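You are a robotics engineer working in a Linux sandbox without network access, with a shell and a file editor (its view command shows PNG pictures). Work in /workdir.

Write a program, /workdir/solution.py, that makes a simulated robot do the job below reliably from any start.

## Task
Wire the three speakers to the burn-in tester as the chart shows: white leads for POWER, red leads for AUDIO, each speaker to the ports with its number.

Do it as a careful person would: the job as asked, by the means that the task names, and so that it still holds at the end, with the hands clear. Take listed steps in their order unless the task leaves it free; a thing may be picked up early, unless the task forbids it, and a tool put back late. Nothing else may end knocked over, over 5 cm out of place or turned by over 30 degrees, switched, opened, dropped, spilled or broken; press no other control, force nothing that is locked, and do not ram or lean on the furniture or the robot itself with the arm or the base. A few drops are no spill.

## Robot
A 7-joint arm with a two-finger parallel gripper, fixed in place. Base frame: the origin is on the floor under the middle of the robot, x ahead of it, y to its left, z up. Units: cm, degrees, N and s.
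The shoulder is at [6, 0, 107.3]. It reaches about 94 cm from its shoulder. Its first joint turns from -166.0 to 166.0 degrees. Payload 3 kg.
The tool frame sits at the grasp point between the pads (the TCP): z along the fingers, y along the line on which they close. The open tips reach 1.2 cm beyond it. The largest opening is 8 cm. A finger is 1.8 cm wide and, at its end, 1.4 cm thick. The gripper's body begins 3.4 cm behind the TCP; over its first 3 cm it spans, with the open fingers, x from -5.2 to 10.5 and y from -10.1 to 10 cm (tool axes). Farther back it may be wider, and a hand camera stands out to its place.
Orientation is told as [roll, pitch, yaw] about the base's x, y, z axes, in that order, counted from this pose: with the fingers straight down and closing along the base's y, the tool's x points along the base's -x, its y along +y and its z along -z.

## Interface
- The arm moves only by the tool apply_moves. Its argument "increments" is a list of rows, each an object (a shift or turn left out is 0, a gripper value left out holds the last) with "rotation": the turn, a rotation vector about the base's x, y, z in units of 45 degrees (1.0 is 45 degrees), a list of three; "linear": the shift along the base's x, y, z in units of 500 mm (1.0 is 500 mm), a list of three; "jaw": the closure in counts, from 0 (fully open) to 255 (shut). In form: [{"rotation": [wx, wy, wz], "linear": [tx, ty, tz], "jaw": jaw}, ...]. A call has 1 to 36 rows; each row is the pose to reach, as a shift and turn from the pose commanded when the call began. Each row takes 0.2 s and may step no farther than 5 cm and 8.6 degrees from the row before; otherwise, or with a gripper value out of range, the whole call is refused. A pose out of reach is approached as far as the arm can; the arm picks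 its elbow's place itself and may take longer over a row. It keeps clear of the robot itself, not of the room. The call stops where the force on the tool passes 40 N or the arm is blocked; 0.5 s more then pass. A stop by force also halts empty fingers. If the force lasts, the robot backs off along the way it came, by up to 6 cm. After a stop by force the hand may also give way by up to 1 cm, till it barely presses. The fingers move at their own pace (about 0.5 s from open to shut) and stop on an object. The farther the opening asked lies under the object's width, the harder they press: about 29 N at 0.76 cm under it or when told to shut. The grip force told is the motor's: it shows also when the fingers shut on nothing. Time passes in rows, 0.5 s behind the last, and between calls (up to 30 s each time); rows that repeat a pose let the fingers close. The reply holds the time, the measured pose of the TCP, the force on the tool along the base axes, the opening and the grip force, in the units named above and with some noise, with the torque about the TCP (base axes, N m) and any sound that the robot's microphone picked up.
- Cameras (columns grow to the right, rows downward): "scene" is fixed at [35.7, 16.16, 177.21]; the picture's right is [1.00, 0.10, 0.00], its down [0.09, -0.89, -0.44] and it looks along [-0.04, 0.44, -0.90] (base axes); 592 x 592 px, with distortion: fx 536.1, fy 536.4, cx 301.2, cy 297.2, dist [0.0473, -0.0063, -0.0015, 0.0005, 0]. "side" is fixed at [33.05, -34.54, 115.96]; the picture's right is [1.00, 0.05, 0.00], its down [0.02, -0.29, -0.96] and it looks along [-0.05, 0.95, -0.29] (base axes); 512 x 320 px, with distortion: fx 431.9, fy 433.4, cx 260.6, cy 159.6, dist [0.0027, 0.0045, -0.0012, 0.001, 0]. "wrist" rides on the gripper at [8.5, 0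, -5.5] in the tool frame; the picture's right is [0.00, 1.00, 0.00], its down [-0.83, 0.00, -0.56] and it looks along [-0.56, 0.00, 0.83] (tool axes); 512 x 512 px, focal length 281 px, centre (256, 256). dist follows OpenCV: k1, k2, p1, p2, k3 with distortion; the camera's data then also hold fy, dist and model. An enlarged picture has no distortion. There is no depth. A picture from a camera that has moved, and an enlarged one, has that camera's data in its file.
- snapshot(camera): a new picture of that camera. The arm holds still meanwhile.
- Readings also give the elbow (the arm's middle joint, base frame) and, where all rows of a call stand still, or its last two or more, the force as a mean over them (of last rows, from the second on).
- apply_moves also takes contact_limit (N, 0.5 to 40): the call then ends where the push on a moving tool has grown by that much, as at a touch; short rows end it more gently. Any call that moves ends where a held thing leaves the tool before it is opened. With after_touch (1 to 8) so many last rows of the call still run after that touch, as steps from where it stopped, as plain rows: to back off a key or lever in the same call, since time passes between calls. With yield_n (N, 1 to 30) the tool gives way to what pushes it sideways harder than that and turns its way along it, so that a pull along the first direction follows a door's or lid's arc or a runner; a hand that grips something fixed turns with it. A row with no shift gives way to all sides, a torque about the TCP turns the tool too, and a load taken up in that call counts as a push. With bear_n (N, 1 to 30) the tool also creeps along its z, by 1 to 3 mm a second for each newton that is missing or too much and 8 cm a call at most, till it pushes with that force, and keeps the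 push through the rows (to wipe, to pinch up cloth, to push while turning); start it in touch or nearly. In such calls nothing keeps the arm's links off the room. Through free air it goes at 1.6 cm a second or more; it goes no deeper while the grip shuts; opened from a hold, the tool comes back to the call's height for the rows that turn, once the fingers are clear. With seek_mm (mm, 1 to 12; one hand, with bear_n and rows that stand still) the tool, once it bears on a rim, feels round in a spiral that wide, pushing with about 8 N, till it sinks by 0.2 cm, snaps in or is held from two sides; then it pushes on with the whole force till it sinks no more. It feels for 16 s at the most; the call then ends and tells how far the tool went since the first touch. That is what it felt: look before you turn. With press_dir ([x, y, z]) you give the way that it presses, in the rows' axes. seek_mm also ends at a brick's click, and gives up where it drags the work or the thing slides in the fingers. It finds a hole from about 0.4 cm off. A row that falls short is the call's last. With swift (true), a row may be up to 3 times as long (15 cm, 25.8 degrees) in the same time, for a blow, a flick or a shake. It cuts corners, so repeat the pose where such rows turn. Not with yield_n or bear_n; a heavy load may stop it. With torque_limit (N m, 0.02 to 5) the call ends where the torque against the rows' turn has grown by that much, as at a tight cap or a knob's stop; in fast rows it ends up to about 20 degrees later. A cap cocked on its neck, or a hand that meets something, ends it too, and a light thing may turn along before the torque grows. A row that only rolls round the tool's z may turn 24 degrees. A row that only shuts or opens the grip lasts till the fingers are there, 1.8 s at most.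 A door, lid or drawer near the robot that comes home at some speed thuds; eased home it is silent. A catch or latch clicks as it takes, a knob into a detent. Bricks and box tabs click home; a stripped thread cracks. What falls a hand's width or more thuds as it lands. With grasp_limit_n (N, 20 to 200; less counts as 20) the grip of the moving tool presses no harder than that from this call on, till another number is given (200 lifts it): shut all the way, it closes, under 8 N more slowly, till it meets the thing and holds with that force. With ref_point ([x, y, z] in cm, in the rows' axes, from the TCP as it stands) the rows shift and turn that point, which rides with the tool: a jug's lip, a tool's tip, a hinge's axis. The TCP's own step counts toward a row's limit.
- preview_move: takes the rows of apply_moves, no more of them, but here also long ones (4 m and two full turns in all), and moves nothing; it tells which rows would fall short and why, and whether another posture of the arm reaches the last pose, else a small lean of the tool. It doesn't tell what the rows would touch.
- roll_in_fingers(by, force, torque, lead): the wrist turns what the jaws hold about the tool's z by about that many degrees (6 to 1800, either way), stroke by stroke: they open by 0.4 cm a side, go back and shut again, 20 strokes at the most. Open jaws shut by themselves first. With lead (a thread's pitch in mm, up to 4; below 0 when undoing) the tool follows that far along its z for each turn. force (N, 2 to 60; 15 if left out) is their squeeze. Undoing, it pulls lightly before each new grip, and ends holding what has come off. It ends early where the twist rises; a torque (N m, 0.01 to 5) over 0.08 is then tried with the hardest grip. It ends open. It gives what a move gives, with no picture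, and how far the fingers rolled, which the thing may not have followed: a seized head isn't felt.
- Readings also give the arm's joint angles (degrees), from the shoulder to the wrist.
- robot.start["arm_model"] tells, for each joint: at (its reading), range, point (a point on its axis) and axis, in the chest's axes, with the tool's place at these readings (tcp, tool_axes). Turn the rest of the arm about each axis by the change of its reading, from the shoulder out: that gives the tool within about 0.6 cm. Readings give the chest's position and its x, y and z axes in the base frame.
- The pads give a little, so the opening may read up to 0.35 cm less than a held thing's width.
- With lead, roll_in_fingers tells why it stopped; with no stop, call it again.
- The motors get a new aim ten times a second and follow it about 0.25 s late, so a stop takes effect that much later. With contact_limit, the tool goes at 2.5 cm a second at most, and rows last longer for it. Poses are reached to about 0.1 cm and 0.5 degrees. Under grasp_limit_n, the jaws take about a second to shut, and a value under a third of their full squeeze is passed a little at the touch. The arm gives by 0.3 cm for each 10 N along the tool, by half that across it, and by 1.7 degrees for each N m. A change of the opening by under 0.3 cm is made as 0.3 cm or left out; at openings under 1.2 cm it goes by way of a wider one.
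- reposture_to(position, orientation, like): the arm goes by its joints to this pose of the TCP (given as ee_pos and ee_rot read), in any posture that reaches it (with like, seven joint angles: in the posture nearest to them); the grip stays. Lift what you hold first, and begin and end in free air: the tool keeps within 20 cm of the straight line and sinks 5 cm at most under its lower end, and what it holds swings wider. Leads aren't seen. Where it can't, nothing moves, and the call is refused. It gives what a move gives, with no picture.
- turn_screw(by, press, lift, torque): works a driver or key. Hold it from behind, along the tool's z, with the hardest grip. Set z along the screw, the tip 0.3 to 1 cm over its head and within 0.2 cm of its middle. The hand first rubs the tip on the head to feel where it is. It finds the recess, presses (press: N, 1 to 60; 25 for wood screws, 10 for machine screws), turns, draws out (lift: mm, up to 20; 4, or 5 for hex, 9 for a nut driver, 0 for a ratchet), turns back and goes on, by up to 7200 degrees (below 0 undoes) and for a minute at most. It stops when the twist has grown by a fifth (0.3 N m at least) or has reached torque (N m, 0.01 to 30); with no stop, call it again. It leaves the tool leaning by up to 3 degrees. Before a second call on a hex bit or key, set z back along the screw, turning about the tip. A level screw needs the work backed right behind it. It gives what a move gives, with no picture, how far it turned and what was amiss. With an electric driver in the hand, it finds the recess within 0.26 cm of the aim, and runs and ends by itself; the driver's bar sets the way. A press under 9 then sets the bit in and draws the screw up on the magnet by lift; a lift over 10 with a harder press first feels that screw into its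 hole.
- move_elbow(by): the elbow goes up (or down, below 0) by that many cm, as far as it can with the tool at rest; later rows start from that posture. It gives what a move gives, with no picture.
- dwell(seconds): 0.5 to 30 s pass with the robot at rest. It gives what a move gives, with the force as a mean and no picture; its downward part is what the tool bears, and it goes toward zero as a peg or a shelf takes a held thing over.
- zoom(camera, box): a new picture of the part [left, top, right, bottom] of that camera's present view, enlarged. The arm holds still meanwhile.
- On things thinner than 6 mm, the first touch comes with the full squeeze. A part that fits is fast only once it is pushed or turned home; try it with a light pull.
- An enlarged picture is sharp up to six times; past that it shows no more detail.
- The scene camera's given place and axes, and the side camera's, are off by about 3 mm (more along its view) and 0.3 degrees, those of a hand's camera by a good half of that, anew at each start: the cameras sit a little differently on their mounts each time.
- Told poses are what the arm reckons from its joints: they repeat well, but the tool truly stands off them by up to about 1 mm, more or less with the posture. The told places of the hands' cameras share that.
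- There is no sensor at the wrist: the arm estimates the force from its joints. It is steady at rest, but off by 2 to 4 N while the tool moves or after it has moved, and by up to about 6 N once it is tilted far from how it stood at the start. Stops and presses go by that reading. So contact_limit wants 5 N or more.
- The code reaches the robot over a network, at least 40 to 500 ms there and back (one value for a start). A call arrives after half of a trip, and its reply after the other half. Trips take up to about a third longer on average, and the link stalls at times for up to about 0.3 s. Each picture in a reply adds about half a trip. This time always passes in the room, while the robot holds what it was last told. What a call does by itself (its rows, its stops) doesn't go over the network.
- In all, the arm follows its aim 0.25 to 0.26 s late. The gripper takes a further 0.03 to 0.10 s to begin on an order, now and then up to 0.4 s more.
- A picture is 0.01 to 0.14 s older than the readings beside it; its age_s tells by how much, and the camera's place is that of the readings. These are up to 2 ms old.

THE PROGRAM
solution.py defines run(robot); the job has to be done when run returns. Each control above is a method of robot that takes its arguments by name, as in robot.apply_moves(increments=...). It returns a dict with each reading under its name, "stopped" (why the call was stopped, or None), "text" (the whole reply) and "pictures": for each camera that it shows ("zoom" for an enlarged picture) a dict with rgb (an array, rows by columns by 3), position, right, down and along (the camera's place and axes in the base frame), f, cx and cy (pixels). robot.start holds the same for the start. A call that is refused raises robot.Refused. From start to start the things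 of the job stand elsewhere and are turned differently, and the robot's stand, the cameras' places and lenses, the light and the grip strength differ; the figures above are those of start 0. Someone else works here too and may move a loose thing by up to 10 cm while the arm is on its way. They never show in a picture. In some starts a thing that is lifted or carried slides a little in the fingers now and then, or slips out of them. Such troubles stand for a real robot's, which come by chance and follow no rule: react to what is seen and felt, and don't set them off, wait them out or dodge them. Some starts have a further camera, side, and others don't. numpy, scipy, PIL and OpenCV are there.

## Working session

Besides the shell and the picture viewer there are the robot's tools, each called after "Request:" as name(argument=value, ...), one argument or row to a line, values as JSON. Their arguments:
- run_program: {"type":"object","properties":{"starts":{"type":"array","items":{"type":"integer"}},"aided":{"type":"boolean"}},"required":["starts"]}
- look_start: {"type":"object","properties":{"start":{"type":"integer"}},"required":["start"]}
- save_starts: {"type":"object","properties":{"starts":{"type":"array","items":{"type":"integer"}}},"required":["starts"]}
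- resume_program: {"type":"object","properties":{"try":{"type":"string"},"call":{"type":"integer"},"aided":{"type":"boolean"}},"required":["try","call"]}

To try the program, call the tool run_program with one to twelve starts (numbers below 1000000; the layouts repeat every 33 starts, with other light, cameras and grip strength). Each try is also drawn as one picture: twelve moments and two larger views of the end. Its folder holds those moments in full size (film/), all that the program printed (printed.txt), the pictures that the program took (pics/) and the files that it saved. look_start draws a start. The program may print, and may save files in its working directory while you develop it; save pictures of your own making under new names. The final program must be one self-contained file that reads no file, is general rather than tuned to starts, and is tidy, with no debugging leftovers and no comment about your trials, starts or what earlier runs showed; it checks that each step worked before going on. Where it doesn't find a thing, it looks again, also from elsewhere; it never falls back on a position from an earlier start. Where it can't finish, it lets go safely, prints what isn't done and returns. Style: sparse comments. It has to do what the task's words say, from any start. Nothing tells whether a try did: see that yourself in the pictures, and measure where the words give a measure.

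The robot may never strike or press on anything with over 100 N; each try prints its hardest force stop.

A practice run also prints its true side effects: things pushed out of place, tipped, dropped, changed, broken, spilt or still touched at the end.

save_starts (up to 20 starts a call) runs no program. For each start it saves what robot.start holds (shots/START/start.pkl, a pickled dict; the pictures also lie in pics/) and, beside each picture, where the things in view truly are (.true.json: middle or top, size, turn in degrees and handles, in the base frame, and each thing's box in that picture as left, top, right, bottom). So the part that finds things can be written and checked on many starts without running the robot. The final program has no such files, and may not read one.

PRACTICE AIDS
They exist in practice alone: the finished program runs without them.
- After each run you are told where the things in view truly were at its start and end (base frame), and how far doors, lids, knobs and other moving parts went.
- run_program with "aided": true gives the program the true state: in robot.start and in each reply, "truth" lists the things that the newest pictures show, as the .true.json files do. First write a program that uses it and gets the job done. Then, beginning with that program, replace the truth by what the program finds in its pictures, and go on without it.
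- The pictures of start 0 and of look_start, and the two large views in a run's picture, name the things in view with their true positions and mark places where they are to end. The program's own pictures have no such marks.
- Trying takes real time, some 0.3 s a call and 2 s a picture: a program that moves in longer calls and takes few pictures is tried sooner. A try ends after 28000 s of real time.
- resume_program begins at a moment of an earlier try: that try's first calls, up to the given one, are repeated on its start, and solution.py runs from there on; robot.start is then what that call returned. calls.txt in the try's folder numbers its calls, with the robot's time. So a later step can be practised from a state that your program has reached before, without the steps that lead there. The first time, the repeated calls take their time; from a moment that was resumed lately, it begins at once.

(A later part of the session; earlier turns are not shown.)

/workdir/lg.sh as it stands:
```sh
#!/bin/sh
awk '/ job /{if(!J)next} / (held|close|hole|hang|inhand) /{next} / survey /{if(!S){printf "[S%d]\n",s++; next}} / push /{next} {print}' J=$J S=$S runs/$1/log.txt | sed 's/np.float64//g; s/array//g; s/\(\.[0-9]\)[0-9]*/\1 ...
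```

```bash
cd /workdir; cat runs/017_start15/log.txt; cat runs/017_start15/calls.txt | cut -c1-250; ./lg.sh 017_start18 130 | head -60
```

```text
0 t0 refused [ 64.  -34.3  48.6 130.7  25.9  75.2  99.9] [ 93.77 -15.68 -17.49 129.02  -5.1   66.05  34.  ]
1 t0 refused [ 64.  -34.3  48.6 130.7  25.9  75.2  99.9] [ 78.89 -24.99  15.55 129.86  10.4   70.63  66.95]
2 t0 refused [ 64.  -34.3  48.6 130.7  25.9  75.2  99.9] [ 72.93 -28.71  28.77 130.2   16.6   72.46  80.13]
3 t0 refused [ 64.  -34.3  48.6 130.7  25.9  75.2  99.9] [ 84.84 -21.26   2.34 129.52   4.2   68.8   53.77]
Traceback (most recent call last):
  File "solution.py", line 1445, in run
    _W[0].work(); print('DONE',sum(map(len,_W[0].done.values())))
    ~~~~~~~~~~^^
  File "solution.py", line 1389, in work
    self.find_tester()
    ~~~~~~~~~~~~~~~~^^
  File "solution.py", line 1063, in find_tester
    self.travel([(vec(0, -20, 38), hand(0, 0))])
    ~~~~~~~~~~~^^^^^^^^^^^^^^^^^^^^^^^^^^^^^^^^^
  File "solution.py", line 1042, in travel
    self.arm.begin(stops, posture)
    ~~~~~~~~~~~~~~^^^^^^^^^^^^^^^^
  File "solution.py", line 273, in begin
    self.go(stops[0])
    ~~~~~~~^^^^^^^^^^
  File "solution.py", line 232, in go
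    raise Trouble("the arm did not get where it was sent")
<run_path>.Trouble: the arm did not get where it was sent
1 3.2 s apply_moves
0 found [36.2 63.9 73.4] -0.6 [-0.1 0.0 0.2] 0.4; 1 calibrated [0.0 0.2 0.1] 5.4 [-0.0 0.3 0.4] 0.3 0.1; 
[S0] 13 gripped wide [-34.1 -17.2 1.3] 1.5; 26 pushed wide tester 0 home; 
[S1] 28 crossing [-13.9 -8.0] 1.8 [[-29.7 -11.4];  [-27.3 -11.1];  [-26.8 -11.0];  [-26.3 -11.0];  [-25.8 -10.9];  [-25.4 -10.8];  [-24.9 -10.7];  [-24.4 -10.6];  [-23.9 -10.4];  [-23.5 -10.2];  [-23.0 -10.0];  [-22.5 -9.8];  [-22.1 -9.6];  [-21.6 -9.5];  [-21.1 -9.3];  [-20.6 -9.2];  [-20.2 -9.0];  [-19.7 -8.9];  [-19.2 -8.8];  [-18.7 -8.7];  [-18.2 -8.7];  [-17.7 -8.6];  [-17.2 -8.6];  [-16.7 -8.5];  [-16.2 -8.4];  [-15.7 -8.3];  [-15.2 -8.2];  [-14.8 -8.1];  [-14.3 -8.0];  [-13.8 -8.];  [-13.3 -7.9];  [-12.8 -7.9];  [-12.3 -7.8];  [-11.8 -7.9];  [-11.3 -7.9];  [-10.8 -8.0];  [-10.3 -8.0];  [-9.8 -7.9];  [-9.3 -7.8];  [-8.9 -7.6];  [-8.4 -7.4];  [-7.9 -7.2];  [-7.5 -7.0];  [-7.0 -6.8];  [-6.5 -6.6];  [-6.1 -6.5];  [-5.6 -6.3];  [-5.1 -6.2];  [-4.6 -6.1];  [-4.2 -5.9];  [-3.7 -5.8];  [-3.2 -5.7];  [-2.7 -5.6];  [-2.2 -5.5];  [0.0 -5.1]] [[-33.2 -13.4];  [-31.0 -14.3];  [-30.5 -14.6];  [-30.1 -14.8];  [-29.6 -14.9];  [-29.2 -15.1];  [-28.7 -15.3];  [-28.2 -15.4];  [-27.7 -15.4];  [-27.2 -15.5];  [-26.7 -15.5];  [-26.2 -15.4];  [-25.7 -15.4];  [-25.2 -15.3];  [-24.7 -15.2];  [-24.2 -15.2];  [-23.7 -15.1];  [-23.2 -15.1];  [-22.7 -15.1];  [-22.2 -15.1];  [-21.7 -15.2];  [-21.2 -15.2];  [-20.7 -15.1];  [-20.2 -15.1];  [-19.7 -15.];  [-19.3 -14.7];  [-18.9 -14.5];  [-18.5 -14.2];  [-18.0 -13.9];  [-17.6 -13.6];  [-17.2 -13.4];  [-16.8 -13.1];  [-16.4 -12.8];  [-16.0 -12.5];  [-15.7 -12.1];  [-15.4 -11.7];  [-15.1 -11.3];  [-14.8 -10.9];  [-14.6 -10.4];  [-14.3 -10.0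];  [-14.2 -9.5];  [-14.1 -9.0];  [-14.0 -8.5];  [-13.9 -8.0];  [-13.8 -7.6];  [-13.8 -7.1];  [-13.8 -6.6];  [-13.8 -6.1];  [-13.8 -5.6];  [-13.8 -5.1];  [-13.8 -4.6];  [-13.8 -4.1];  [-13.8 -3.6];  [-13.8 -3.1];  [-13.8 -2.6]]; 37 shift 7.8 cost -0.4 link 0 at [-8.0 -11.8] course 92.7 flip 180 lean 0 [-7.5 -17. 1.2] [-7.5 -17.] 90.0; 38 gripped cable [-8.0 -11.8 1.1] 0.8; 
[S2] 40 crossing [-13.8 -8.0] 0.0 [[-29.7 -11.5];  [-27.4 -11.0];  [-26.9 -11.0];  [-26.5 -10.9];  [-26. -10.8];  [-25.5 -10.7];  [-25.0 -10.7];  [-24.5 -10.6];  [-24.0 -10.4];  [-23.5 -10.2];  [-23.1 -10.0];  [-22.6 -9.8];  [-22.1 -9.7];  [-21.7 -9.5];  [-21.2 -9.3];  [-20.7 -9.2];  [-20.3 -9.0];  [-19.8 -8.9];  [-19.3 -8.8];  [-18.8 -8.8];  [-18.3 -8.7];  [-17.8 -8.7];  [-17.3 -8.7];  [-16.8 -8.6];  [-16.3 -8.5];  [-15.8 -8.4];  [-15.3 -8.3];  [-14.8 -8.2];  [-14.4 -8.1];  [-13.9 -8.0];  [-13.4 -8.0];  [-12.9 -8.0];  [-12.4 -8.];  [-11.9 -8.0];  [-11.4 -8.0];  [-10.9 -8.];  [-10.4 -7.9];  [-9.9 -7.9];  [-9.4 -7.8];  [-8.9 -7.7];  [-8.4 -7.5];  [-8. -7.3];  [-7.5 -7.2];  [-7.0 -7.];  [-6.6 -6.8];  [-6.1 -6.6];  [-5.6 -6.4];  [-5.2 -6.2];  [-4.7 -6.0];  [-4.2 -5.9];  [-3.7 -5.8];  [-3.2 -5.7];  [-2.7 -5.6];  [-2.3 -5.5];  [-0.0 -5.1]] [[-33.1 -13.4];  [-30.9 -14.4];  [-30.4 -14.6];  [-29.9 -14.8];  [-29.5 -15.];  [-29.0 -15.1];  [-28.5 -15.3];  [-28.0 -15.3];  [-27.5 -15.4];  [-27.0 -15.4];  [-26.5 -15.5];  [-26.0 -15.5];  [-25.5 -15.4];  [-25.0 -15.3];  [-24.5 -15.2];  [-24.1 -15.2];  [-23.6 -15.2];  [-23.1 -15.1];  [-22.6 -15.1];  [-22.1 -15.1];  [-21.6 -15.1];  [-21.1 -15.1];  [-20.6 -15.1];  [-20.1 -15.1];  [-19.6 -15.0];  [-19.1 -14.8];  [-18.7 -14.6];  [-18.3 -14.3];  [-17.9 -14.0];  [-17.5 -13.7];  [-17.1 -13.4];  [-16.7 -13.1];  [-16.2 -12.8];  [-15.9 -12.5];  [-15.5 -12.1];  [-15.2 -11.7];  [-14.9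 -11.3];  [-14.7 -10.9];  [-14.5 -10.5];  [-14.3 -10.0];  [-14.1 -9.5];  [-13.9 -9.0];  [-13.8 -8.6];  [-13.8 -8.1];  [-13.8 -7.6];  [-13.8 -7.1];  [-13.8 -6.6];  [-13.8 -6.1];  [-13.8 -5.6];  [-13.8 -5.1];  [-13.8 -4.6];  [-13.8 -4.1];  [-13.8 -3.6];  [-13.8 -3.1];  [-13.8 -2.6]]; 50 gripped wide [-32. -21.6 1.3] 1.5; 63 pushed wide tester 1 home; 
[S3] 65 crossing [-8.8 -7.7] 3.9 [[-29.7 -11.5];  [-27.3 -11.1];  [-26.8 -11.0];  [-26.3 -10.9];  [-25.8 -10.9];  [-25.3 -10.8];  [-24.8 -10.7];  [-24.4 -10.5];  [-23.9 -10.3];  [-23.4 -10.1];  [-23.0 -10.];  [-22.5 -9.8];  [-22.1 -9.6];  [-21.6 -9.5];  [-21.1 -9.3];  [-20.6 -9.2];  [-20.1 -9.0];  [-19.6 -8.9];  [-19.2 -8.8];  [-18.7 -8.7];  [-18.2 -8.7];  [-17.7 -8.7];  [-17.2 -8.6];  [-16.7 -8.6];  [-16.2 -8.6];  [-15.7 -8.5];  [-15.2 -8.4];  [-14.7 -8.3];  [-14.2 -8.1];  [-13.7 -8.0];  [-13.2 -7.9];  [-12.7 -7.9];  [-12.2 -7.9];  [-11.8 -8.0];  [-11.3 -8.0];  [-10.8 -8.1];  [-10.3 -8.0];  [-9.8 -8.];  [-9.3 -7.9];  [-8.8 -7.7];  [-8.4 -7.5];  [-7.9 -7.3];  [-7.4 -7.1];  [-7.0 -6.9];  [-6.5 -6.7];  [-6.0 -6.5];  [-5.6 -6.3];  [-5.1 -6.2];  [-4.6 -6.0];  [-4.1 -5.9];  [-3.7 -5.8];  [-3.2 -5.7];  [-2.7 -5.6];  [-2.2 -5.5];  [0.0 -5.1]] [[-26.6 -19.2];  [-24.2 -19.3];  [-23.7 -19.4];  [-23.2 -19.4];  [-22.7 -19.4];  [-22.2 -19.4];  [-21.7 -19.3];  [-21.2 -19.2];  [-20.7 -19.1];  [-20.3 -19.0];  [-19.8 -18.8];  [-19.3 -18.6];  [-18.9 -18.4];  [-18.5 -18.1];  [-18.0 -17.9];  [-17.5 -17.7];  [-17.1 -17.5];  [-16.6 -17.3];  [-16.2 -17.1];  [-15.7 -17.0];  [-15.2 -16.9];  [-14.7 -16.7];  [-14.3 -16.5];  [-13.8 -16.4];  [-13.4 -16.1];  [-13.0 -15.7];  [-12.7 -15.4];  [-12.3 -15.0];  [-12.0 -14.6];  [-11.6 -14.3];  [-11.3 -13.9];  [-11. -13.5];  [-10.7 -13.1];  [-10.4 -12.7];  [-10.1 -12.3];  [-9.8 -11.9];  [-9.6 -11.5];  [-9.4 -11.0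];  [-9.3 -10.5];  [-9.2 -10.0];  [-9.1 -9.5];  [-9.0 -9.0];  [-8.9 -8.6];  [-8.9 -8.1];  [-8.9 -7.6];  [-8.9 -7.1];  [-8.9 -6.6];  [-8.9 -6.1];  [-9.0 -5.6];  [-9.0 -5.1];  [-9.0 -4.6];  [-9.0 -4.1];  [-9.0 -3.6];  [-9.0 -3.1];  [-9.0 -2.6]]; 66 crossing [-13.8 -8.0] 8.0 [[-29.7 -11.5];  [-27.3 -11.1];  [-26.8 -11.0];  [-26.3 -10.9];  [-25.8 -10.9];  [-25.3 -10.8];  [-24.8 -10.7];  [-24.4 -10.5];  [-23.9 -10.3];  [-23.4 -10.1];  [-23.0 -10.];  [-22.5 -9.8];  [-22.1 -9.6];  [-21.6 -9.5];  [-21.1 -9.3];  [-20.6 -9.2];  [-20.1 -9.0];  [-19.6 -8.9];  [-19.2 -8.8];  [-18.7 -8.7];  [-18.2 -8.7];  [-17.7 -8.7];  [-17.2 -8.6];  [-16.7 -8.6];  [-16.2 -8.6];  [-15.7 -8.5];  [-15.2 -8.4];  [-14.7 -8.3];  [-14.2 -8.1];  [-13.7 -8.0];  [-13.2 -7.9];  [-12.7 -7.9];  [-12.2 -7.9];  [-11.8 -8.0];  [-11.3 -8.0];  [-10.8 -8.1];  [-10.3 -8.0];  [-9.8 -8.];  [-9.3 -7.9];  [-8.8 -7.7];  [-8.4 -7.5];  [-7.9 -7.3];  [-7.4 -7.1];  [-7.0 -6.9];  [-6.5 -6.7];  [-6.0 -6.5];  [-5.6 -6.3];  [-5.1 -6.2];  [-4.6 -6.0];  [-4.1 -5.9];  [-3.7 -5.8];  [-3.2 -5.7];  [-2.7 -5.6];  [-2.2 -5.5];  [0.0 -5.1]] [[-33.1 -13.4];  [-30.9 -14.4];  [-30.4 -14.6];  [-30.0 -14.8];  [-29.5 -15.0];  [-29.0 -15.1];  [-28.6 -15.3];  [-28.1 -15.4];  [-27.6 -15.5];  [-27.1 -15.5];  [-26.6 -15.5];  [-26.1 -15.5];  [-25.6 -15.4];  [-25.1 -15.3];  [-24.6 -15.3];  [-24.1 -15.2];  [-23.6 -15.2];  [-23.1 -15.2];  [-22.6 -15.2];  [-22.1 -15.2];  [-21.6 -15.2];  [-21.1 -15.2];  [-20.6 -15.2];  [-20.1 -15.1];  [-19.7 -14.9];  [-19.2 -14.7];  [-18.8 -14.5];  [-18.3 -14.3];  [-17.9 -14.0];  [-17.5 -13.7];  [-17.1 -13.4];  [-16.7 -13.1];  [-16.3 -12.8];  [-15.9 -12.5];  [-15.5 -12.1];  [-15.2 -11.7];  [-14.9 -11.3];  [-14.7 -10.9];  [-14.5 -10.5];  [-14.3 -10.0];  [-14.1 -9.5];  [-13.9 -9.0];  [-13.8 -8.6];  [-13.8 -8.1];  [-13.8 -7.6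];  [-13.8 -7.1];  [-13.8 -6.6];  [-13.8 -6.1];  [-13.8 -5.6];  [-13.8 -5.1];  [-13.8 -4.6];  [-13.8 -4.1];  [-13.8 -3.6];  [-13.8 -3.1];  [-13.8 -2.6]]; 74 shift 7.7 cost -0.4 link 0 at [-7.5 -17.0] course 97.9 flip 0 lean 0 [-7.5 -17. 1.2] [-7.5 -17.] 90.0; 75 gripped cable [-7.6 -17.0 1.0] 0.8; 
[S4] 77 crossing [-9.0 -7.6] 3.5 [[-29.8 -11.4];  [-27.4 -11.0];  [-26.9 -11.0];  [-26.4 -11.0];  [-25.9 -10.9];  [-25.4 -10.8];  [-24.9 -10.7];  [-24.5 -10.5];  [-24.0 -10.3];  [-23.5 -10.1];  [-23.1 -9.9];  [-22.6 -9.7];  [-22.1 -9.5];  [-21.7 -9.4];  [-21.2 -9.3];  [-20.7 -9.1];  [-20.2 -9.0];  [-19.7 -8.8];  [-19.2 -8.7];  [-18.7 -8.7];  [-18.2 -8.7];  [-17.7 -8.6];  [-17.2 -8.6];  [-16.8 -8.5];  [-16.3 -8.4];  [-15.8 -8.3];  [-15.3 -8.3];  [-14.8 -8.2];  [-14.3 -8.1];  [-13.8 -8.0];  [-13.3 -7.9];  [-12.8 -7.9];  [-12.3 -7.9];  [-11.8 -7.9];  [-11.3 -7.9];  [-10.8 -7.9];  [-10.3 -7.9];  [-9.8 -7.9];  [-9.3 -7.7];  [-8.9 -7.6];  [-8.4 -7.4];  [-7.9 -7.2];  [-7.5 -7.0];  [-7.0 -6.8];  [-6.5 -6.6];  [-6.1 -6.4];  [-5.6 -6.3];  [-5.1 -6.1];  [-4.7 -6.0];  [-4.2 -5.9];  [-3.7 -5.8];  [-3.2 -5.7];  [-2.7 -5.6];  [-2.2 -5.5];  [0.0 -5.1]] [[-26.8 -19.1];  [-24.3 -19.3];  [-23.8 -19.3];  [-23.3 -19.3];  [-22.8 -19.2];  [-22.3 -19.2];  [-21.8 -19.1];  [-21.3 -19.1];  [-20.8 -19.0];  [-20.4 -18.9];  [-19.9 -18.8];  [-19.4 -18.6];  [-19.0 -18.3];  [-18.6 -18.1];  [-18.1 -17.8];  [-17.7 -17.6];  [-17.2 -17.5];  [-16.7 -17.3];  [-16.2 -17.1];  [-15.8 -17.0];  [-15.3 -16.8];  [-14.8 -16.7];  [-14.4 -16.5];  [-13.9 -16.2];  [-13.5 -16.0];  [-13.1 -15.7];  [-12.7 -15.3];  [-12.3 -15.0];  [-12.0 -14.6];  [-11.7 -14.3];  [-11.3 -13.9];  [-11.0 -13.5];  [-10.7 -13.2];  [-10.4 -12.8];  [-10.1 -12.3];  [-9.9 -11.9];  [-9.7 -11.4];  [-9.5 -11.0];  [-9.3 -10.5];  [-9.1 -10.0];  [-9.0 -9.6];  [-9.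 -9.1];  [-9. -8.6];  [-9. -8.1];  [-9. -7.6];  [-9. -7.1];  [-9. -6.6];  [-9.0 -6.1];  [-9.1 -5.6];  [-9.1 -5.1];  [-9.1 -4.6];  [-9.1 -4.1];  [-9.1 -3.6];  [-9.1 -3.1];  [-9.1 -2.6]]; 78 crossing [-13.8 -8.0] 5.8 [[-29.8 -11.4];  [-27.4 -11.0];  [-26.9 -11.0];  [-26.4 -11.0];  [-25.9 -10.9];  [-25.4 -10.8];  [-24.9 -10.7];  [-24.5 -10.5];  [-24.0 -10.3];  [-23.5 -10.1];  [-23.1 -9.9];  [-22.6 -9.7];  [-22.1 -9.5];  [-21.7 -9.4];  [-21.2 -9.3];  [-20.7 -9.1];  [-20.2 -9.0];  [-19.7 -8.8];  [-19.2 -8.7];  [-18.7 -8.7];  [-18.2 -8.7];  [-17.7 -8.6];  [-17.2 -8.6];  [-16.8 -8.5];  [-16.3 -8.4];  [-15.8 -8.3];  [-15.3 -8.3];  [-14.8 -8.2];  [-14.3 -8.1];  [-13.8 -8.0];  [-13.3 -7.9];  [-12.8 -7.9];  [-12.3 -7.9];  [-11.8 -7.9];  [-11.3 -7.9];  [-10.8 -7.9];  [-10.3 -7.9];  [-9.8 -7.9];  [-9.3 -7.7];  [-8.9 -7.6];  [-8.4 -7.4];  [-7.9 -7.2];  [-7.5 -7.0];  [-7.0 -6.8];  [-6.5 -6.6];  [-6.1 -6.4];  [-5.6 -6.3];  [-5.1 -6.1];  [-4.7 -6.0];  [-4.2 -5.9];  [-3.7 -5.8];  [-3.2 -5.7];  [-2.7 -5.6];  [-2.2 -5.5];  [0.0 -5.1]] [[-33.2 -13.4];  [-31.0 -14.3];  [-30.5 -14.5];  [-30.1 -14.7];  [-29.6 -15.0];  [-29.2 -15.1];  [-28.7 -15.3];  [-28.2 -15.3];  [-27.7 -15.4];  [-27.2 -15.5];  [-26.7 -15.5];  [-26.2 -15.5];  [-25.7 -15.4];  [-25.2 -15.3];  [-24.7 -15.2];  [-24.2 -15.2];  [-23.7 -15.1];  [-23.2 -15.1];  [-22.7 -15.1];  [-22.2 -15.1];  [-21.7 -15.2];  [-21.2 -15.1];  [-20.7 -15.1];  [-20.3 -15.0];  [-19.8 -14.8];  [-19.3 -14.6];  [-18.9 -14.4];  [-18.4 -14.2];  [-18. -14.0];  [-17.5 -13.7];  [-17.1 -13.4];  [-16.7 -13.1];  [-16.3 -12.8];  [-16.0 -12.4];  [-15.7 -12.0];  [-15.4 -11.6];  [-15.1 -11.2];  [-14.8 -10.9];  [-14.5 -10.5];  [-14.3 -10.0];  [-14.1 -9.5];  [-14.0 -9.0];  [-13.9 -8.6];  [-13.8 -8.1];  [-13.8 -7.6];  [-13.8 -7.1];  [-13.8 -6.6];  [-13.9 -6.1];  [-13.9 -5.6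];  [-13.9 -5.1];  [-13.9 -4.6];  [-13.9 -4.1];  [-13.9 -3.6];  [-13.9 -3.1];  [-13.9 -2.6]]; 86 shift 7.8 cost -0.4 link 0 at [22.8 -15.6] course 270.1 flip 0 lean 0 [22.5 -15. 1.2] [22.5 -15.] -90.0; 87 gripped cable [22.8 -15.6 1.1] 0.8; 
[S5] 89 crossing [-9.0 -7.6] 3.2 [[-29.7 -11.4];  [-27.4 -11.2];  [-26.9 -11.1];  [-26.4 -11.0];  [-25.9 -10.9];  [-25.4 -10.8];  [-25.0 -10.6];  [-24.5 -10.5];  [-24.0 -10.3];  [-23.6 -10.1];  [-23.1 -9.9];  [-22.6 -9.8];  [-22.1 -9.6];  [-21.7 -9.5];  [-21.2 -9.3];  [-20.7 -9.2];  [-20.2 -9.0];  [-19.8 -8.9];  [-19.3 -8.9];  [-18.8 -8.8];  [-18.3 -8.8];  [-17.8 -8.7];  [-17.3 -8.7];  [-16.8 -8.6];  [-16.3 -8.6];  [-15.8 -8.5];  [-15.3 -8.4];  [-14.8 -8.3];  [-14.3 -8.1];  [-13.8 -8.0];  [-13.3 -7.9];  [-12.8 -7.9];  [-12.3 -8.];  [-11.8 -8.0];  [-11.3 -8.0];  [-10.8 -8.0];  [-10.4 -7.9];  [-9.9 -7.9];  [-9.4 -7.8];  [-8.9 -7.6];  [-8.4 -7.4];  [-8.0 -7.2];  [-7.5 -7.0];  [-7.0 -6.9];  [-6.6 -6.7];  [-6.1 -6.6];  [-5.6 -6.4];  [-5.1 -6.3];  [-4.6 -6.1];  [-4.2 -6.0];  [-3.7 -5.9];  [-3.2 -5.7];  [-2.7 -5.6];  [-2.2 -5.5];  [-0.0 -5.1]] [[-26.7 -19.2];  [-24.3 -19.2];  [-23.8 -19.3];  [-23.3 -19.3];  [-22.8 -19.3];  [-22.3 -19.3];  [-21.8 -19.3];  [-21.3 -19.2];  [-20.8 -19.1];  [-20.3 -19.0];  [-19.9 -18.8];  [-19.4 -18.6];  [-19.0 -18.4];  [-18.5 -18.1];  [-18.1 -17.9];  [-17.7 -17.6];  [-17.2 -17.4];  [-16.7 -17.3];  [-16.2 -17.2];  [-15.8 -17.0];  [-15.3 -16.8];  [-14.8 -16.6];  [-14.4 -16.4];  [-13.9 -16.2];  [-13.5 -16.0];  [-13.1 -15.7];  [-12.7 -15.4];  [-12.4 -15.0];  [-12.0 -14.6];  [-11.7 -14.3];  [-11.3 -13.9];  [-11.0 -13.5];  [-10.7 -13.1];  [-10.4 -12.7];  [-10.1 -12.3];  [-9.8 -11.9];  [-9.6 -11.5];  [-9.4 -11.0];  [-9.3 -10.5];  [-9.1 -10.0];  [-9.0 -9.6];  [-9.0 -9.1];  [-9.0 -8.6];  [-9.0 -8.1];  [-9.0 -7.6];  [-9.0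 -7.1];  [-9.0 -6.6];  [-9.0 -6.1];  [-9.0 -5.6];  [-9.0 -5.1];  [-9.0 -4.6];  [-9.0 -4.1];  [-9.0 -3.6];  [-9.0 -3.1];  [-9.0 -2.6]]; 90 crossing [-13.8 -8.0] 4.0 [[-29.7 -11.4];  [-27.4 -11.2];  [-26.9 -11.1];  [-26.4 -11.0];  [-25.9 -10.9];  [-25.4 -10.8];  [-25.0 -10.6];  [-24.5 -10.5];  [-24.0 -10.3];  [-23.6 -10.1];  [-23.1 -9.9];  [-22.6 -9.8];  [-22.1 -9.6];  [-21.7 -9.5];  [-21.2 -9.3];  [-20.7 -9.2];  [-20.2 -9.0];  [-19.8 -8.9];  [-19.3 -8.9];  [-18.8 -8.8];  [-18.3 -8.8];  [-17.8 -8.7];  [-17.3 -8.7];  [-16.8 -8.6];  [-16.3 -8.6];  [-15.8 -8.5];  [-15.3 -8.4];  [-14.8 -8.3];  [-14.3 -8.1];  [-13.8 -8.0];  [-13.3 -7.9];  [-12.8 -7.9];  [-12.3 -8.];  [-11.8 -8.0];  [-11.3 -8.0];  [-10.8 -8.0];  [-10.4 -7.9];  [-9.9 -7.9];  [-9.4 -7.8];  [-8.9 -7.6];  [-8.4 -7.4];  [-8.0 -7.2];  [-7.5 -7.0];  [-7.0 -6.9];  [-6.6 -6.7];  [-6.1 -6.6];  [-5.6 -6.4];  [-5.1 -6.3];  [-4.6 -6.1];  [-4.2 -6.0];  [-3.7 -5.9];  [-3.2 -5.7];  [-2.7 -5.6];  [-2.2 -5.5];  [-0.0 -5.1]] [[-33.1 -13.4];  [-30.9 -14.4];  [-30.4 -14.6];  [-29.9 -14.8];  [-29.5 -14.9];  [-29.0 -15.1];  [-28.5 -15.3];  [-28.0 -15.4];  [-27.5 -15.5];  [-27.1 -15.6];  [-26.6 -15.6];  [-26.1 -15.5];  [-25.6 -15.4];  [-25.1 -15.3];  [-24.6 -15.2];  [-24.1 -15.2];  [-23.6 -15.1];  [-23.1 -15.2];  [-22.6 -15.2];  [-22.1 -15.2];  [-21.6 -15.2];  [-21.1 -15.2];  [-20.6 -15.1];  [-20.1 -15.1];  [-19.6 -15.0];  [-19.1 -14.8];  [-18.7 -14.6];  [-18.3 -14.3];  [-17.9 -14.0];  [-17.5 -13.7];  [-17.1 -13.4];  [-16.7 -13.1];  [-16.3 -12.8];  [-15.9 -12.5];  [-15.5 -12.1];  [-15.2 -11.7];  [-14.9 -11.3];  [-14.7 -10.9];  [-14.5 -10.5];  [-14.3 -10.0];  [-14.1 -9.5];  [-13.9 -9.0];  [-13.8 -8.6];  [-13.8 -8.1];  [-13.8 -7.6];  [-13.8 -7.1];  [-13.8 -6.6];  [-13.8 -6.1];  [-13.8 -5.6];  [-13.8 -5.1];  [-13.8 -4.6];  [-13.8 -4.1];  [-13.8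 -3.6];  [-13.8 -3.1];  [-13.8 -2.6]]; 99 gripped wide [-28.7 -10.9 1.3] 1.5; 112 pushed wide tester 2 home; 
< truncated lines 33-73 >
...8 -19.7];  [0.5 -20.1];  [0.2 -20.5];  [-0.0 -20.9];  [-0.2 -21.4];  [-0.5 -21.8];  [-0.7 -22.3];  [-0.9 -22.7];  [-1.1 -23.2];  [-1.4 -23.6];  [-1.6 -24.1];  [-1.8 -24.5];  [-2.0 -24.9];  [-2.3 -25.4];  [-2.5 -25.8];  [-2.7 -26.3];  [-2.9 -26.7];  [-3.2 -27.2]]; 492 crossing [4.5 -14.1] 0.5 [[4.5 -14.6];  [4.5 -12.3];  [4.4 -11.8];  [4.4 -11.3];  [4.4 -10.8];  [4.4 -10.3];  [4.4 -9.8];  [4.4 -9.3];  [4.4 -8.8];  [4.4 -8.3];  [4.4 -7.8];  [4.4 -7.3];  [4.4 -6.8];  [4.3 -6.3];  [4.3 -5.8];  [4.3 -5.3];  [4.3 -4.8];  [4.4 -4.3];  [4.5 -3.8];  [4.8 -3.4];  [5.1 -3.0];  [5.5 -2.7];  [5.9 -2.4];  [6.3 -2.2];  [6.8 -2.1];  [7.3 -2.1];  [7.8 -2.1];  [8.3 -2.1];  [8.8 -2.1];  [9.3 -2.2];  [9.8 -2.3];  [10.3 -2.4];  [10.8 -2.5];  [11.3 -2.5];  [11.8 -2.5];  [12.3 -2.5];  [12.8 -2.5];  [13.3 -2.4];  [13.8 -2.4];  [14.3 -2.3];  [14.8 -2.1];  [15.2 -2.0];  [15.7 -1.9];  [16.2 -1.8];  [16.7 -1.7];  [17.2 -1.5];  [17.7 -1.4];  [18.2 -1.3];  [18.7 -1.3];  [19.2 -1.3];  [19.7 -1.3];  [20.2 -1.3];  [20.7 -1.3];  [21.2 -1.2]] [[5.3 -1.5];  [5.1 -3.7];  [5.1 -4.2];  [5.0 -4.7];  [5.0 -5.2];  [5.0 -5.7];  [5.0 -6.2];  [5.0 -6.7];  [4.9 -7.2];  [4.9 -7.7];  [4.9 -8.2];  [4.9 -8.7];  [4.9 -9.2];  [4.9 -9.7];  [4.8 -10.2];  [4.8 -10.7];  [4.8 -11.2];  [4.8 -11.7];  [4.8 -12.2];  [4.7 -12.7];  [4.6 -13.2];  [4.6 -13.7];  [4.5 -14.2];  [4.3 -14.7];  [4.2 -15.2];  [3.9 -15.6];  [3.5 -15.9];  [3.1 -16.2];  [2.6 -16.3];  [2.1 -16.3];  [1.6 -16.2];  [1.2 -16.0];  [0.7 -15.8];  [0.3 -15.5];  [-0.0 -15.2];  [-0.4 -14.8];  [-0.7 -14.5];  [-1.1 -14.2];  [-1.5 -13.9];  [-1.9 -13.5];  [-2.2 -13.2];  [-2.5 -12.8];  [-2.9 -12.4];  [-3.2 -12.1];  [-3.6 -11.7];  [-4. -11.4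];  [-4.3 -11.0];  [-4.7 -10.7];  [-5.1 -10.4];  [-5.5 -10.1];  [-5.8 -9.7];  [-6.2 -9.4];  [-6.6 -9.1];  [-7.0 -8.8]]; 493 crossing [5.1 -2.9] 0.5 [[4.5 -14.6];  [4.5 -12.3];  [4.4 -11.8];  [4.4 -11.3];  [4.4 -10.8];  [4.4 -10.3];  [4.4 -9.8];  [4.4 -9.3];  [4.4 -8.8];  [4.4 -8.3];  [4.4 -7.8];  [4.4 -7.3];  [4.4 -6.8];  [4.3 -6.3];  [4.3 -5.8];  [4.3 -5.3];  [4.3 -4.8];  [4.4 -4.3];  [4.5 -3.8];  [4.8 -3.4];  [5.1 -3.0];  [5.5 -2.7];  [5.9 -2.4];  [6.3 -2.2];  [6.8 -2.1];  [7.3 -2.1];  [7.8 -2.1];  [8.3 -2.1];  [8.8 -2.1];  [9.3 -2.2];  [9.8 -2.3];  [10.3 -2.4];  [10.8 -2.5];  [11.3 -2.5];  [11.8 -2.5];  [12.3 -2.5];  [12.8 -2.5];  [13.3 -2.4];  [13.8 -2.4];  [14.3 -2.3];  [14.8 -2.1];  [15.2 -2.0];  [15.7 -1.9];  [16.2 -1.8];  [16.7 -1.7];  [17.2 -1.5];  [17.7 -1.4];  [18.2 -1.3];  [18.7 -1.3];  [19.2 -1.3];  [19.7 -1.3];  [20.2 -1.3];  [20.7 -1.3];  [21.2 -1.2]] [[5.3 -1.5];  [5.1 -3.7];  [5.1 -4.2];  [5.0 -4.7];  [5.0 -5.2];  [5.0 -5.7];  [5.0 -6.2];  [5.0 -6.7];  [4.9 -7.2];  [4.9 -7.7];  [4.9 -8.2];  [4.9 -8.7];  [4.9 -9.2];  [4.9 -9.7];  [4.8 -10.2];  [4.8 -10.7];  [4.8 -11.2];  [4.8 -11.7];  [4.8 -12.2];  [4.7 -12.7];  [4.6 -13.2];  [4.6 -13.7];  [4.5 -14.2];  [4.3 -14.7];  [4.2 -15.2];  [3.9 -15.6];  [3.5 -15.9];  [3.1 -16.2];  [2.6 -16.3];  [2.1 -16.3];  [1.6 -16.2];  [1.2 -16.0];  [0.7 -15.8];  [0.3 -15.5];  [-0.0 -15.2];  [-0.4 -14.8];  [-0.7 -14.5];  [-1.1 -14.2];  [-1.5 -13.9];  [-1.9 -13.5];  [-2.2 -13.2];  [-2.5 -12.8];  [-2.9 -12.4];  [-3.2 -12.1];  [-3.6 -11.7];  [-4. -11.4];  [-4.3 -11.0];  [-4.7 -10.7];  [-5.1 -10.4];  [-5.5 -10.1];  [-5.8 -9.7];  [-6.2 -9.4];  [-6.6 -9.1];  [-7.0 -8.8]]; 494 crossing [4.5 -14.5] -0.3 [[4.5 -14.6];  [4.5 -12.3];  [4.4 -11.8];  [4.4 -11.3];  [4.4 -10.8];  [4.4 -10.3];  [4.4 -9.8];  [4.4 -9.3];  [4.4 -8.8];  [4.4 -8.3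];  [4.4 -7.8];  [4.4 -7.3];  [4.4 -6.8];  [4.3 -6.3];  [4.3 -5.8];  [4.3 -5.3];  [4.3 -4.8];  [4.4 -4.3];  [4.5 -3.8];  [4.8 -3.4];  [5.1 -3.0];  [5.5 -2.7];  [5.9 -2.4];  [6.3 -2.2];  [6.8 -2.1];  [7.3 -2.1];  [7.8 -2.1];  [8.3 -2.1];  [8.8 -2.1];  [9.3 -2.2];  [9.8 -2.3];  [10.3 -2.4];  [10.8 -2.5];  [11.3 -2.5];  [11.8 -2.5];  [12.3 -2.5];  [12.8 -2.5];  [13.3 -2.4];  [13.8 -2.4];  [14.3 -2.3];  [14.8 -2.1];  [15.2 -2.0];  [15.7 -1.9];  [16.2 -1.8];  [16.7 -1.7];  [17.2 -1.5];  [17.7 -1.4];  [18.2 -1.3];  [18.7 -1.3];  [19.2 -1.3];  [19.7 -1.3];  [20.2 -1.3];  [20.7 -1.3];  [21.2 -1.2]] [[4.3 -1.5];  [3.8 -3.8];  [4.0 -4.3];  [4.1 -4.7];  [4.3 -5.2];  [4.4 -5.7];  [4.6 -6.2];  [4.7 -6.7];  [4.8 -7.1];  [4.9 -7.6];  [5.0 -8.1];  [5.1 -8.6];  [5.2 -9.1];  [5.2 -9.6];  [5.3 -10.1];  [5.3 -10.6];  [5.3 -11.1];  [5.2 -11.6];  [5.1 -12.1];  [4.9 -12.6];  [4.8 -13.0];  [4.7 -13.5];  [4.6 -14.0];  [4.5 -14.5];  [4.4 -15.0];  [4.2 -15.5];  [4.0 -15.9];  [3.8 -16.4];  [3.5 -16.8];  [3.1 -17.1];  [2.8 -17.5];  [2.4 -17.8];  [2.1 -18.2];  [1.7 -18.6];  [1.4 -18.9];  [1.1 -19.3];  [0.8 -19.7];  [0.5 -20.1];  [0.2 -20.5];  [-0.0 -20.9];  [-0.2 -21.4];  [-0.5 -21.8];  [-0.7 -22.3];  [-0.9 -22.7];  [-1.1 -23.2];  [-1.4 -23.6];  [-1.6 -24.1];  [-1.8 -24.5];  [-2.0 -24.9];  [-2.3 -25.4];  [-2.5 -25.8];  [-2.7 -26.3];  [-2.9 -26.7];  [-3.2 -27.2]]; 495 crossing [4.3 -5.3] -2.7 [[4.5 -14.6];  [4.5 -12.3];  [4.4 -11.8];  [4.4 -11.3];  [4.4 -10.8];  [4.4 -10.3];  [4.4 -9.8];  [4.4 -9.3];  [4.4 -8.8];  [4.4 -8.3];  [4.4 -7.8];  [4.4 -7.3];  [4.4 -6.8];  [4.3 -6.3];  [4.3 -5.8];  [4.3 -5.3];  [4.3 -4.8];  [4.4 -4.3];  [4.5 -3.8];  [4.8 -3.4];  [5.1 -3.0];  [5.5 -2.7];  [5.9 -2.4];  [6.3 -2.2];  [6.8 -2.1];  [7.3 -2.1];  [7.8 -2.1];  [8.3 -2.1];  [8.8 -2.1];  [9.3 -2.2];  [9.8 -2.3];  [10.3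 -2.4];  [10.8 -2.5];  [11.3 -2.5];  [11.8 -2.5];  [12.3 -2.5];  [12.8 -2.5];  [13.3 -2.4];  [13.8 -2.4];  [14.3 -2.3];  [14.8 -2.1];  [15.2 -2.0];  [15.7 -1.9];  [16.2 -1.8];  [16.7 -1.7];  [17.2 -1.5];  [17.7 -1.4];  [18.2 -1.3];  [18.7 -1.3];  [19.2 -1.3];  [19.7 -1.3];  [20.2 -1.3];  [20.7 -1.3];  [21.2 -1.2]] [[4.3 -1.5];  [3.8 -3.8];  [4.0 -4.3];  [4.1 -4.7];  [4.3 -5.2];  [4.4 -5.7];  [4.6 -6.2];  [4.7 -6.7];  [4.8 -7.1];  [4.9 -7.6];  [5.0 -8.1];  [5.1 -8.6];  [5.2 -9.1];  [5.2 -9.6];  [5.3 -10.1];  [5.3 -10.6];  [5.3 -11.1];  [5.2 -11.6];  [5.1 -12.1];  [4.9 -12.6];  [4.8 -13.0];  [4.7 -13.5];  [4.6 -14.0];  [4.5 -14.5];  [4.4 -15.0];  [4.2 -15.5];  [4.0 -15.9];  [3.8 -16.4];  [3.5 -16.8];  [3.1 -17.1];  [2.8 -17.5];  [2.4 -17.8];  [2.1 -18.2];  [1.7 -18.6];  [1.4 -18.9];  [1.1 -19.3];  [0.8 -19.7];  [0.5 -20.1];  [0.2 -20.5];  [-0.0 -20.9];  [-0.2 -21.4];  [-0.5 -21.8];  [-0.7 -22.3];  [-0.9 -22.7];  [-1.1 -23.2];  [-1.4 -23.6];  [-1.6 -24.1];  [-1.8 -24.5];  [-2.0 -24.9];  [-2.3 -25.4];  [-2.5 -25.8];  [-2.7 -26.3];  [-2.9 -26.7];  [-3.2 -27.2]]; 496 crossing [4.9 -7.9] 1.4 [[5.3 -1.5];  [5.1 -3.7];  [5.1 -4.2];  [5.0 -4.7];  [5.0 -5.2];  [5.0 -5.7];  [5.0 -6.2];  [5.0 -6.7];  [4.9 -7.2];  [4.9 -7.7];  [4.9 -8.2];  [4.9 -8.7];  [4.9 -9.2];  [4.9 -9.7];  [4.8 -10.2];  [4.8 -10.7];  [4.8 -11.2];  [4.8 -11.7];  [4.8 -12.2];  [4.7 -12.7];  [4.6 -13.2];  [4.6 -13.7];  [4.5 -14.2];  [4.3 -14.7];  [4.2 -15.2];  [3.9 -15.6];  [3.5 -15.9];  [3.1 -16.2];  [2.6 -16.3];  [2.1 -16.3];  [1.6 -16.2];  [1.2 -16.0];  [0.7 -15.8];  [0.3 -15.5];  [-0.0 -15.2];  [-0.4 -14.8];  [-0.7 -14.5];  [-1.1 -14.2];  [-1.5 -13.9];  [-1.9 -13.5];  [-2.2 -13.2];  [-2.5 -12.8];  [-2.9 -12.4];  [-3.2 -12.1];  [-3.6 -11.7];  [-4. -11.4];  [-4.3 -11.0];  [-4.7 -10.7];  [-5.1 -10.4];  [-5.5 -10.1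];  [-5.8 -9.7];  [-6.2 -9.4];  [-6.6 -9.1];  [-7.0 -8.8]] [[4.3 -1.5];  [3.8 -3.8];  [4.0 -4.3];  [4.1 -4.7];  [4.3 -5.2];  [4.4 -5.7];  [4.6 -6.2];  [4.7 -6.7];  [4.8 -7.1];  [4.9 -7.6];  [5.0 -8.1];  [5.1 -8.6];  [5.2 -9.1];  [5.2 -9.6];  [5.3 -10.1];  [5.3 -10.6];  [5.3 -11.1];  [5.2 -11.6];  [5.1 -12.1];  [4.9 -12.6];  [4.8 -13.0];  [4.7 -13.5];  [4.6 -14.0];  [4.5 -14.5];  [4.4 -15.0];  [4.2 -15.5];  [4.0 -15.9];  [3.8 -16.4];  [3.5 -16.8];  [3.1 -17.1];  [2.8 -17.5];  [2.4 -17.8];  [2.1 -18.2];  [1.7 -18.6];  [1.4 -18.9];  [1.1 -19.3];  [0.8 -19.7];  [0.5 -20.1];  [0.2 -20.5];  [-0.0 -20.9];  [-0.2 -21.4];  [-0.5 -21.8];  [-0.7 -22.3];  [-0.9 -22.7];  [-1.1 -23.2];  [-1.4 -23.6];  [-1.6 -24.1];  [-1.8 -24.5];  [-2.0 -24.9];  [-2.3 -25.4];  [-2.5 -25.8];  [-2.7 -26.3];  [-2.9 -26.7];  [-3.2 -27.2]]; 497 crossing [4.6 -13.8] 0.6 [[5.3 -1.5];  [5.1 -3.7];  [5.1 -4.2];  [5.0 -4.7];  [5.0 -5.2];  [5.0 -5.7];  [5.0 -6.2];  [5.0 -6.7];  [4.9 -7.2];  [4.9 -7.7];  [4.9 -8.2];  [4.9 -8.7];  [4.9 -9.2];  [4.9 -9.7];  [4.8 -10.2];  [4.8 -10.7];  [4.8 -11.2];  [4.8 -11.7];  [4.8 -12.2];  [4.7 -12.7];  [4.6 -13.2];  [4.6 -13.7];  [4.5 -14.2];  [4.3 -14.7];  [4.2 -15.2];  [3.9 -15.6];  [3.5 -15.9];  [3.1 -16.2];  [2.6 -16.3];  [2.1 -16.3];  [1.6 -16.2];  [1.2 -16.0];  [0.7 -15.8];  [0.3 -15.5];  [-0.0 -15.2];  [-0.4 -14.8];  [-0.7 -14.5];  [-1.1 -14.2];  [-1.5 -13.9];  [-1.9 -13.5];  [-2.2 -13.2];  [-2.5 -12.8];  [-2.9 -12.4];  [-3.2 -12.1];  [-3.6 -11.7];  [-4. -11.4];  [-4.3 -11.0];  [-4.7 -10.7];  [-5.1 -10.4];  [-5.5 -10.1];  [-5.8 -9.7];  [-6.2 -9.4];  [-6.6 -9.1];  [-7.0 -8.8]] [[4.3 -1.5];  [3.8 -3.8];  [4.0 -4.3];  [4.1 -4.7];  [4.3 -5.2];  [4.4 -5.7];  [4.6 -6.2];  [4.7 -6.7];  [4.8 -7.1];  [4.9 -7.6];  [5.0 -8.1];  [5.1 -8.6];  [5.2 -9.1];  [5.2 -9.6];  [5.3 -10.1];  [5.3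 -10.6];  [5.3 -11.1];  [5.2 -11.6];  [5.1 -12.1];  [4.9 -12.6];  [4.8 -13.0];  [4.7 -13.5];  [4.6 -14.0];  [4.5 -14.5];  [4.4 -15.0];  [4.2 -15.5];  [4.0 -15.9];  [3.8 -16.4];  [3.5 -16.8];  [3.1 -17.1];  [2.8 -17.5];  [2.4 -17.8];  [2.1 -18.2];  [1.7 -18.6];  [1.4 -18.9];  [1.1 -19.3];  [0.8 -19.7];  [0.5 -20.1];  [0.2 -20.5];  [-0.0 -20.9];  [-0.2 -21.4];  [-0.5 -21.8];  [-0.7 -22.3];  [-0.9 -22.7];  [-1.1 -23.2];  [-1.4 -23.6];  [-1.6 -24.1];  [-1.8 -24.5];  [-2.0 -24.9];  [-2.3 -25.4];  [-2.5 -25.8];  [-2.7 -26.3];  [-2.9 -26.7];  [-3.2 -27.2]]; 505 shift 34.5 cost 4.5 link 4 at [5.3 -17.7] course 243.7 flip 180 lean 0 [16. -19. 1.2] [20. -19.] -90.0; 506 trouble the fingers came down on something ; 
[S47] 508 crossing [13.2 -3.9] 0.7 [[12.0 -1.4];  [13.0 -3.5];  [13.2 -4.0];  [13.4 -4.4];  [13.6 -4.9];  [13.9 -5.3];  [14.1 -5.8];  [14.3 -6.2];  [14.5 -6.7];  [14.7 -7.1];  [14.9 -7.6];  [15.2 -8.0];  [15.5 -8.4];  [15.7 -8.8];  [16.0 -9.3];  [16.2 -9.7];  [16.4 -10.2];  [16.6 -10.6];  [16.8 -11.1];  [17.1 -11.5];  [17.2 -12.0];  [17.4 -12.5];  [17.5 -12.9];  [17.7 -13.4];  [17.9 -13.9];  [18.0 -14.4];  [18.2 -14.8];  [18.4 -15.3];  [18.5 -15.8];  [18.7 -16.3];  [18.9 -16.7];  [19.0 -17.2];  [19.2 -17.7];  [19.3 -18.1];  [19.5 -18.6];  [19.6 -19.1];  [19.7 -19.6];  [19.7 -20.1];  [19.8 -20.6];  [19.9 -21.1];  [19.9 -21.6];  [20.0 -22.1];  [20.1 -22.6];  [20.1 -23.1];  [20.2 -23.6];  [20.2 -24.1];  [20.3 -24.6];  [20.4 -25.1];  [20.4 -25.6];  [20.5 -26.0];  [20.5 -26.5];  [20.6 -27.0];  [20.7 -27.5];  [20.7 -28.0]] [[18.5 -16.5];  [17.8 -14.3];  [17.7 -13.8];  [17.5 -13.4];  [17.3 -12.9];  [17.1 -12.4];  [16.9 -12.];  [16.8 -11.5];  [16.6 -11.0];  [16.4 -10.5];  [16.2 -10.1];  [16.1 -9.6];  [15.9 -9.1];  [15.7 -8.7];  [15.4 -8.3];  [15.2 -7.8];  [15.0 -7.4];  [14.8 -6.9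];  [14.5 -6.5];  [14.3 -6.0];  [14.1 -5.6];  [13.9 -5.1];  [13.6 -4.7];  [13.4 -4.2];  [13.1 -3.8];  [12.8 -3.4];  [12.4 -3.1];  [12.0 -2.8];  [11.6 -2.6];  [11.1 -2.4];  [10.6 -2.3];  [10.1 -2.2];  [9.6 -2.2];  [9.1 -2.1];  [8.6 -2.1];  [8.1 -2.0];  [7.6 -2.1];  [7.1 -2.1];  [6.6 -2.2];  [6.1 -2.2];  [5.7 -2.3];  [5.2 -2.2];  [4.7 -2.2];  [4.2 -2.2];  [3.7 -2.2];  [3.2 -2.2];  [2.7 -2.2];  [2.2 -2.3];  [1.7 -2.3];  [1.2 -2.4];  [0.7 -2.4];  [0.2 -2.4];  [-0.2 -2.5];  [-0.7 -2.6]]; 509 crossing [12.5 -2.5] 3.7 [[12.0 -1.4];  [13.0 -3.5];  [13.2 -4.0];  [13.4 -4.4];  [13.6 -4.9];  [13.9 -5.3];  [14.1 -5.8];  [14.3 -6.2];  [14.5 -6.7];  [14.7 -7.1];  [14.9 -7.6];  [15.2 -8.0];  [15.5 -8.4];  [15.7 -8.8];  [16.0 -9.3];  [16.2 -9.7];  [16.4 -10.2];  [16.6 -10.6];  [16.8 -11.1];  [17.1 -11.5];  [17.2 -12.0];  [17.4 -12.5];  [17.5 -12.9];  [17.7 -13.4];  [17.9 -13.9];  [18.0 -14.4];  [18.2 -14.8];  [18.4 -15.3];  [18.5 -15.8];  [18.7 -16.3];  [18.9 -16.7];  [19.0 -17.2];  [19.2 -17.7];  [19.3 -18.1];  [19.5 -18.6];  [19.6 -19.1];  [19.7 -19.6];  [19.7 -20.1];  [19.8 -20.6];  [19.9 -21.1];  [19.9 -21.6];  [20.0 -22.1];  [20.1 -22.6];  [20.1 -23.1];  [20.2 -23.6];  [20.2 -24.1];  [20.3 -24.6];  [20.4 -25.1];  [20.4 -25.6];  [20.5 -26.0];  [20.5 -26.5];  [20.6 -27.0];  [20.7 -27.5];  [20.7 -28.0]] [[22.2 -1.1];  [19.9 -1.3];  [19.4 -1.3];  [18.9 -1.3];  [18.4 -1.3];  [17.9 -1.4];  [17.4 -1.4];  [17. -1.5];  [16.5 -1.6];  [16.0 -1.7];  [15.5 -1.8];  [15.0 -1.9];  [14.5 -2.1];  [14.0 -2.2];  [13.6 -2.3];  [13.1 -2.5];  [12.6 -2.5];  [12.1 -2.6];  [11.6 -2.5];  [11.1 -2.5];  [10.6 -2.4];  [10.1 -2.3];  [9.6 -2.2];  [9.1 -2.2];  [8.6 -2.1];  [8.1 -2.1];  [7.6 -2.1];  [7.1 -2.1];  [6.6 -2.2];  [6.1 -2.3];  [5.6 -2.3];  [5.1 -2.3];  [4.6 -2.3];  [4.1 -2.3];  [3.6 -2.2];  [3.1 -2.2];  [2.6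 -2.2];  [2.1 -2.3];  [1.6 -2.3];  [1.1 -2.4];  [0.6 -2.5];  [0.1 -2.5];  [-0.3 -2.6];  [-0.7 -2.7];  [-1.2 -2.8];  [-1.7 -2.9];  [-2.2 -3.0];  [-2.7 -3.1];  [-3.2 -3.2];  [-3.7 -3.2];  [-4.2 -3.2];  [-4.7 -3.3];  [-5.2 -3.2];  [-5.7 -3.2]]; 510 crossing [11.3 -2.5] 15.7 [[18.5 -16.5];  [17.8 -14.3];  [17.7 -13.8];  [17.5 -13.4];  [17.3 -12.9];  [17.1 -12.4];  [16.9 -12.];  [16.8 -11.5];  [16.6 -11.0];  [16.4 -10.5];  [16.2 -10.1];  [16.1 -9.6];  [15.9 -9.1];  [15.7 -8.7];  [15.4 -8.3];  [15.2 -7.8];  [15.0 -7.4];  [14.8 -6.9];  [14.5 -6.5];  [14.3 -6.0];  [14.1 -5.6];  [13.9 -5.1];  [13.6 -4.7];  [13.4 -4.2];  [13.1 -3.8];  [12.8 -3.4];  [12.4 -3.1];  [12.0 -2.8];  [11.6 -2.6];  [11.1 -2.4];  [10.6 -2.3];  [10.1 -2.2];  [9.6 -2.2];  [9.1 -2.1];  [8.6 -2.1];  [8.1 -2.0];  [7.6 -2.1];  [7.1 -2.1];  [6.6 -2.2];  [6.1 -2.2];  [5.7 -2.3];  [5.2 -2.2];  [4.7 -2.2];  [4.2 -2.2];  [3.7 -2.2];  [3.2 -2.2];  [2.7 -2.2];  [2.2 -2.3];  [1.7 -2.3];  [1.2 -2.4];  [0.7 -2.4];  [0.2 -2.4];  [-0.2 -2.5];  [-0.7 -2.6]] [[22.2 -1.1];  [19.9 -1.3];  [19.4 -1.3];  [18.9 -1.3];  [18.4 -1.3];  [17.9 -1.4];  [17.4 -1.4];  [17. -1.5];  [16.5 -1.6];  [16.0 -1.7];  [15.5 -1.8];  [15.0 -1.9];  [14.5 -2.1];  [14.0 -2.2];  [13.6 -2.3];  [13.1 -2.5];  [12.6 -2.5];  [12.1 -2.6];  [11.6 -2.5];  [11.1 -2.5];  [10.6 -2.4];  [10.1 -2.3];  [9.6 -2.2];  [9.1 -2.2];  [8.6 -2.1];  [8.1 -2.1];  [7.6 -2.1];  [7.1 -2.1];  [6.6 -2.2];  [6.1 -2.3];  [5.6 -2.3];  [5.1 -2.3];  [4.6 -2.3];  [4.1 -2.3];  [3.6 -2.2];  [3.1 -2.2];  [2.6 -2.2];  [2.1 -2.3];  [1.6 -2.3];  [1.1 -2.4];  [0.6 -2.5];  [0.1 -2.5];  [-0.3 -2.6];  [-0.7 -2.7];  [-1.2 -2.8];  [-1.7 -2.9];  [-2.2 -3.0];  [-2.7 -3.1];  [-3.2 -3.2];  [-3.7 -3.2];  [-4.2 -3.2];  [-4.7 -3.3];  [-5.2 -3.2];  [-5.7 -3.2]]; 516 shift 13.4 cost 4.6 link 7 at [2.2 -16.7] course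 244.2 flip 180 lean 0 [5.5 -19. 1.2] [12.5 -19.] -90.0; 517 gripped cable [2.1 -16.7 1.1] 0.2; 
```

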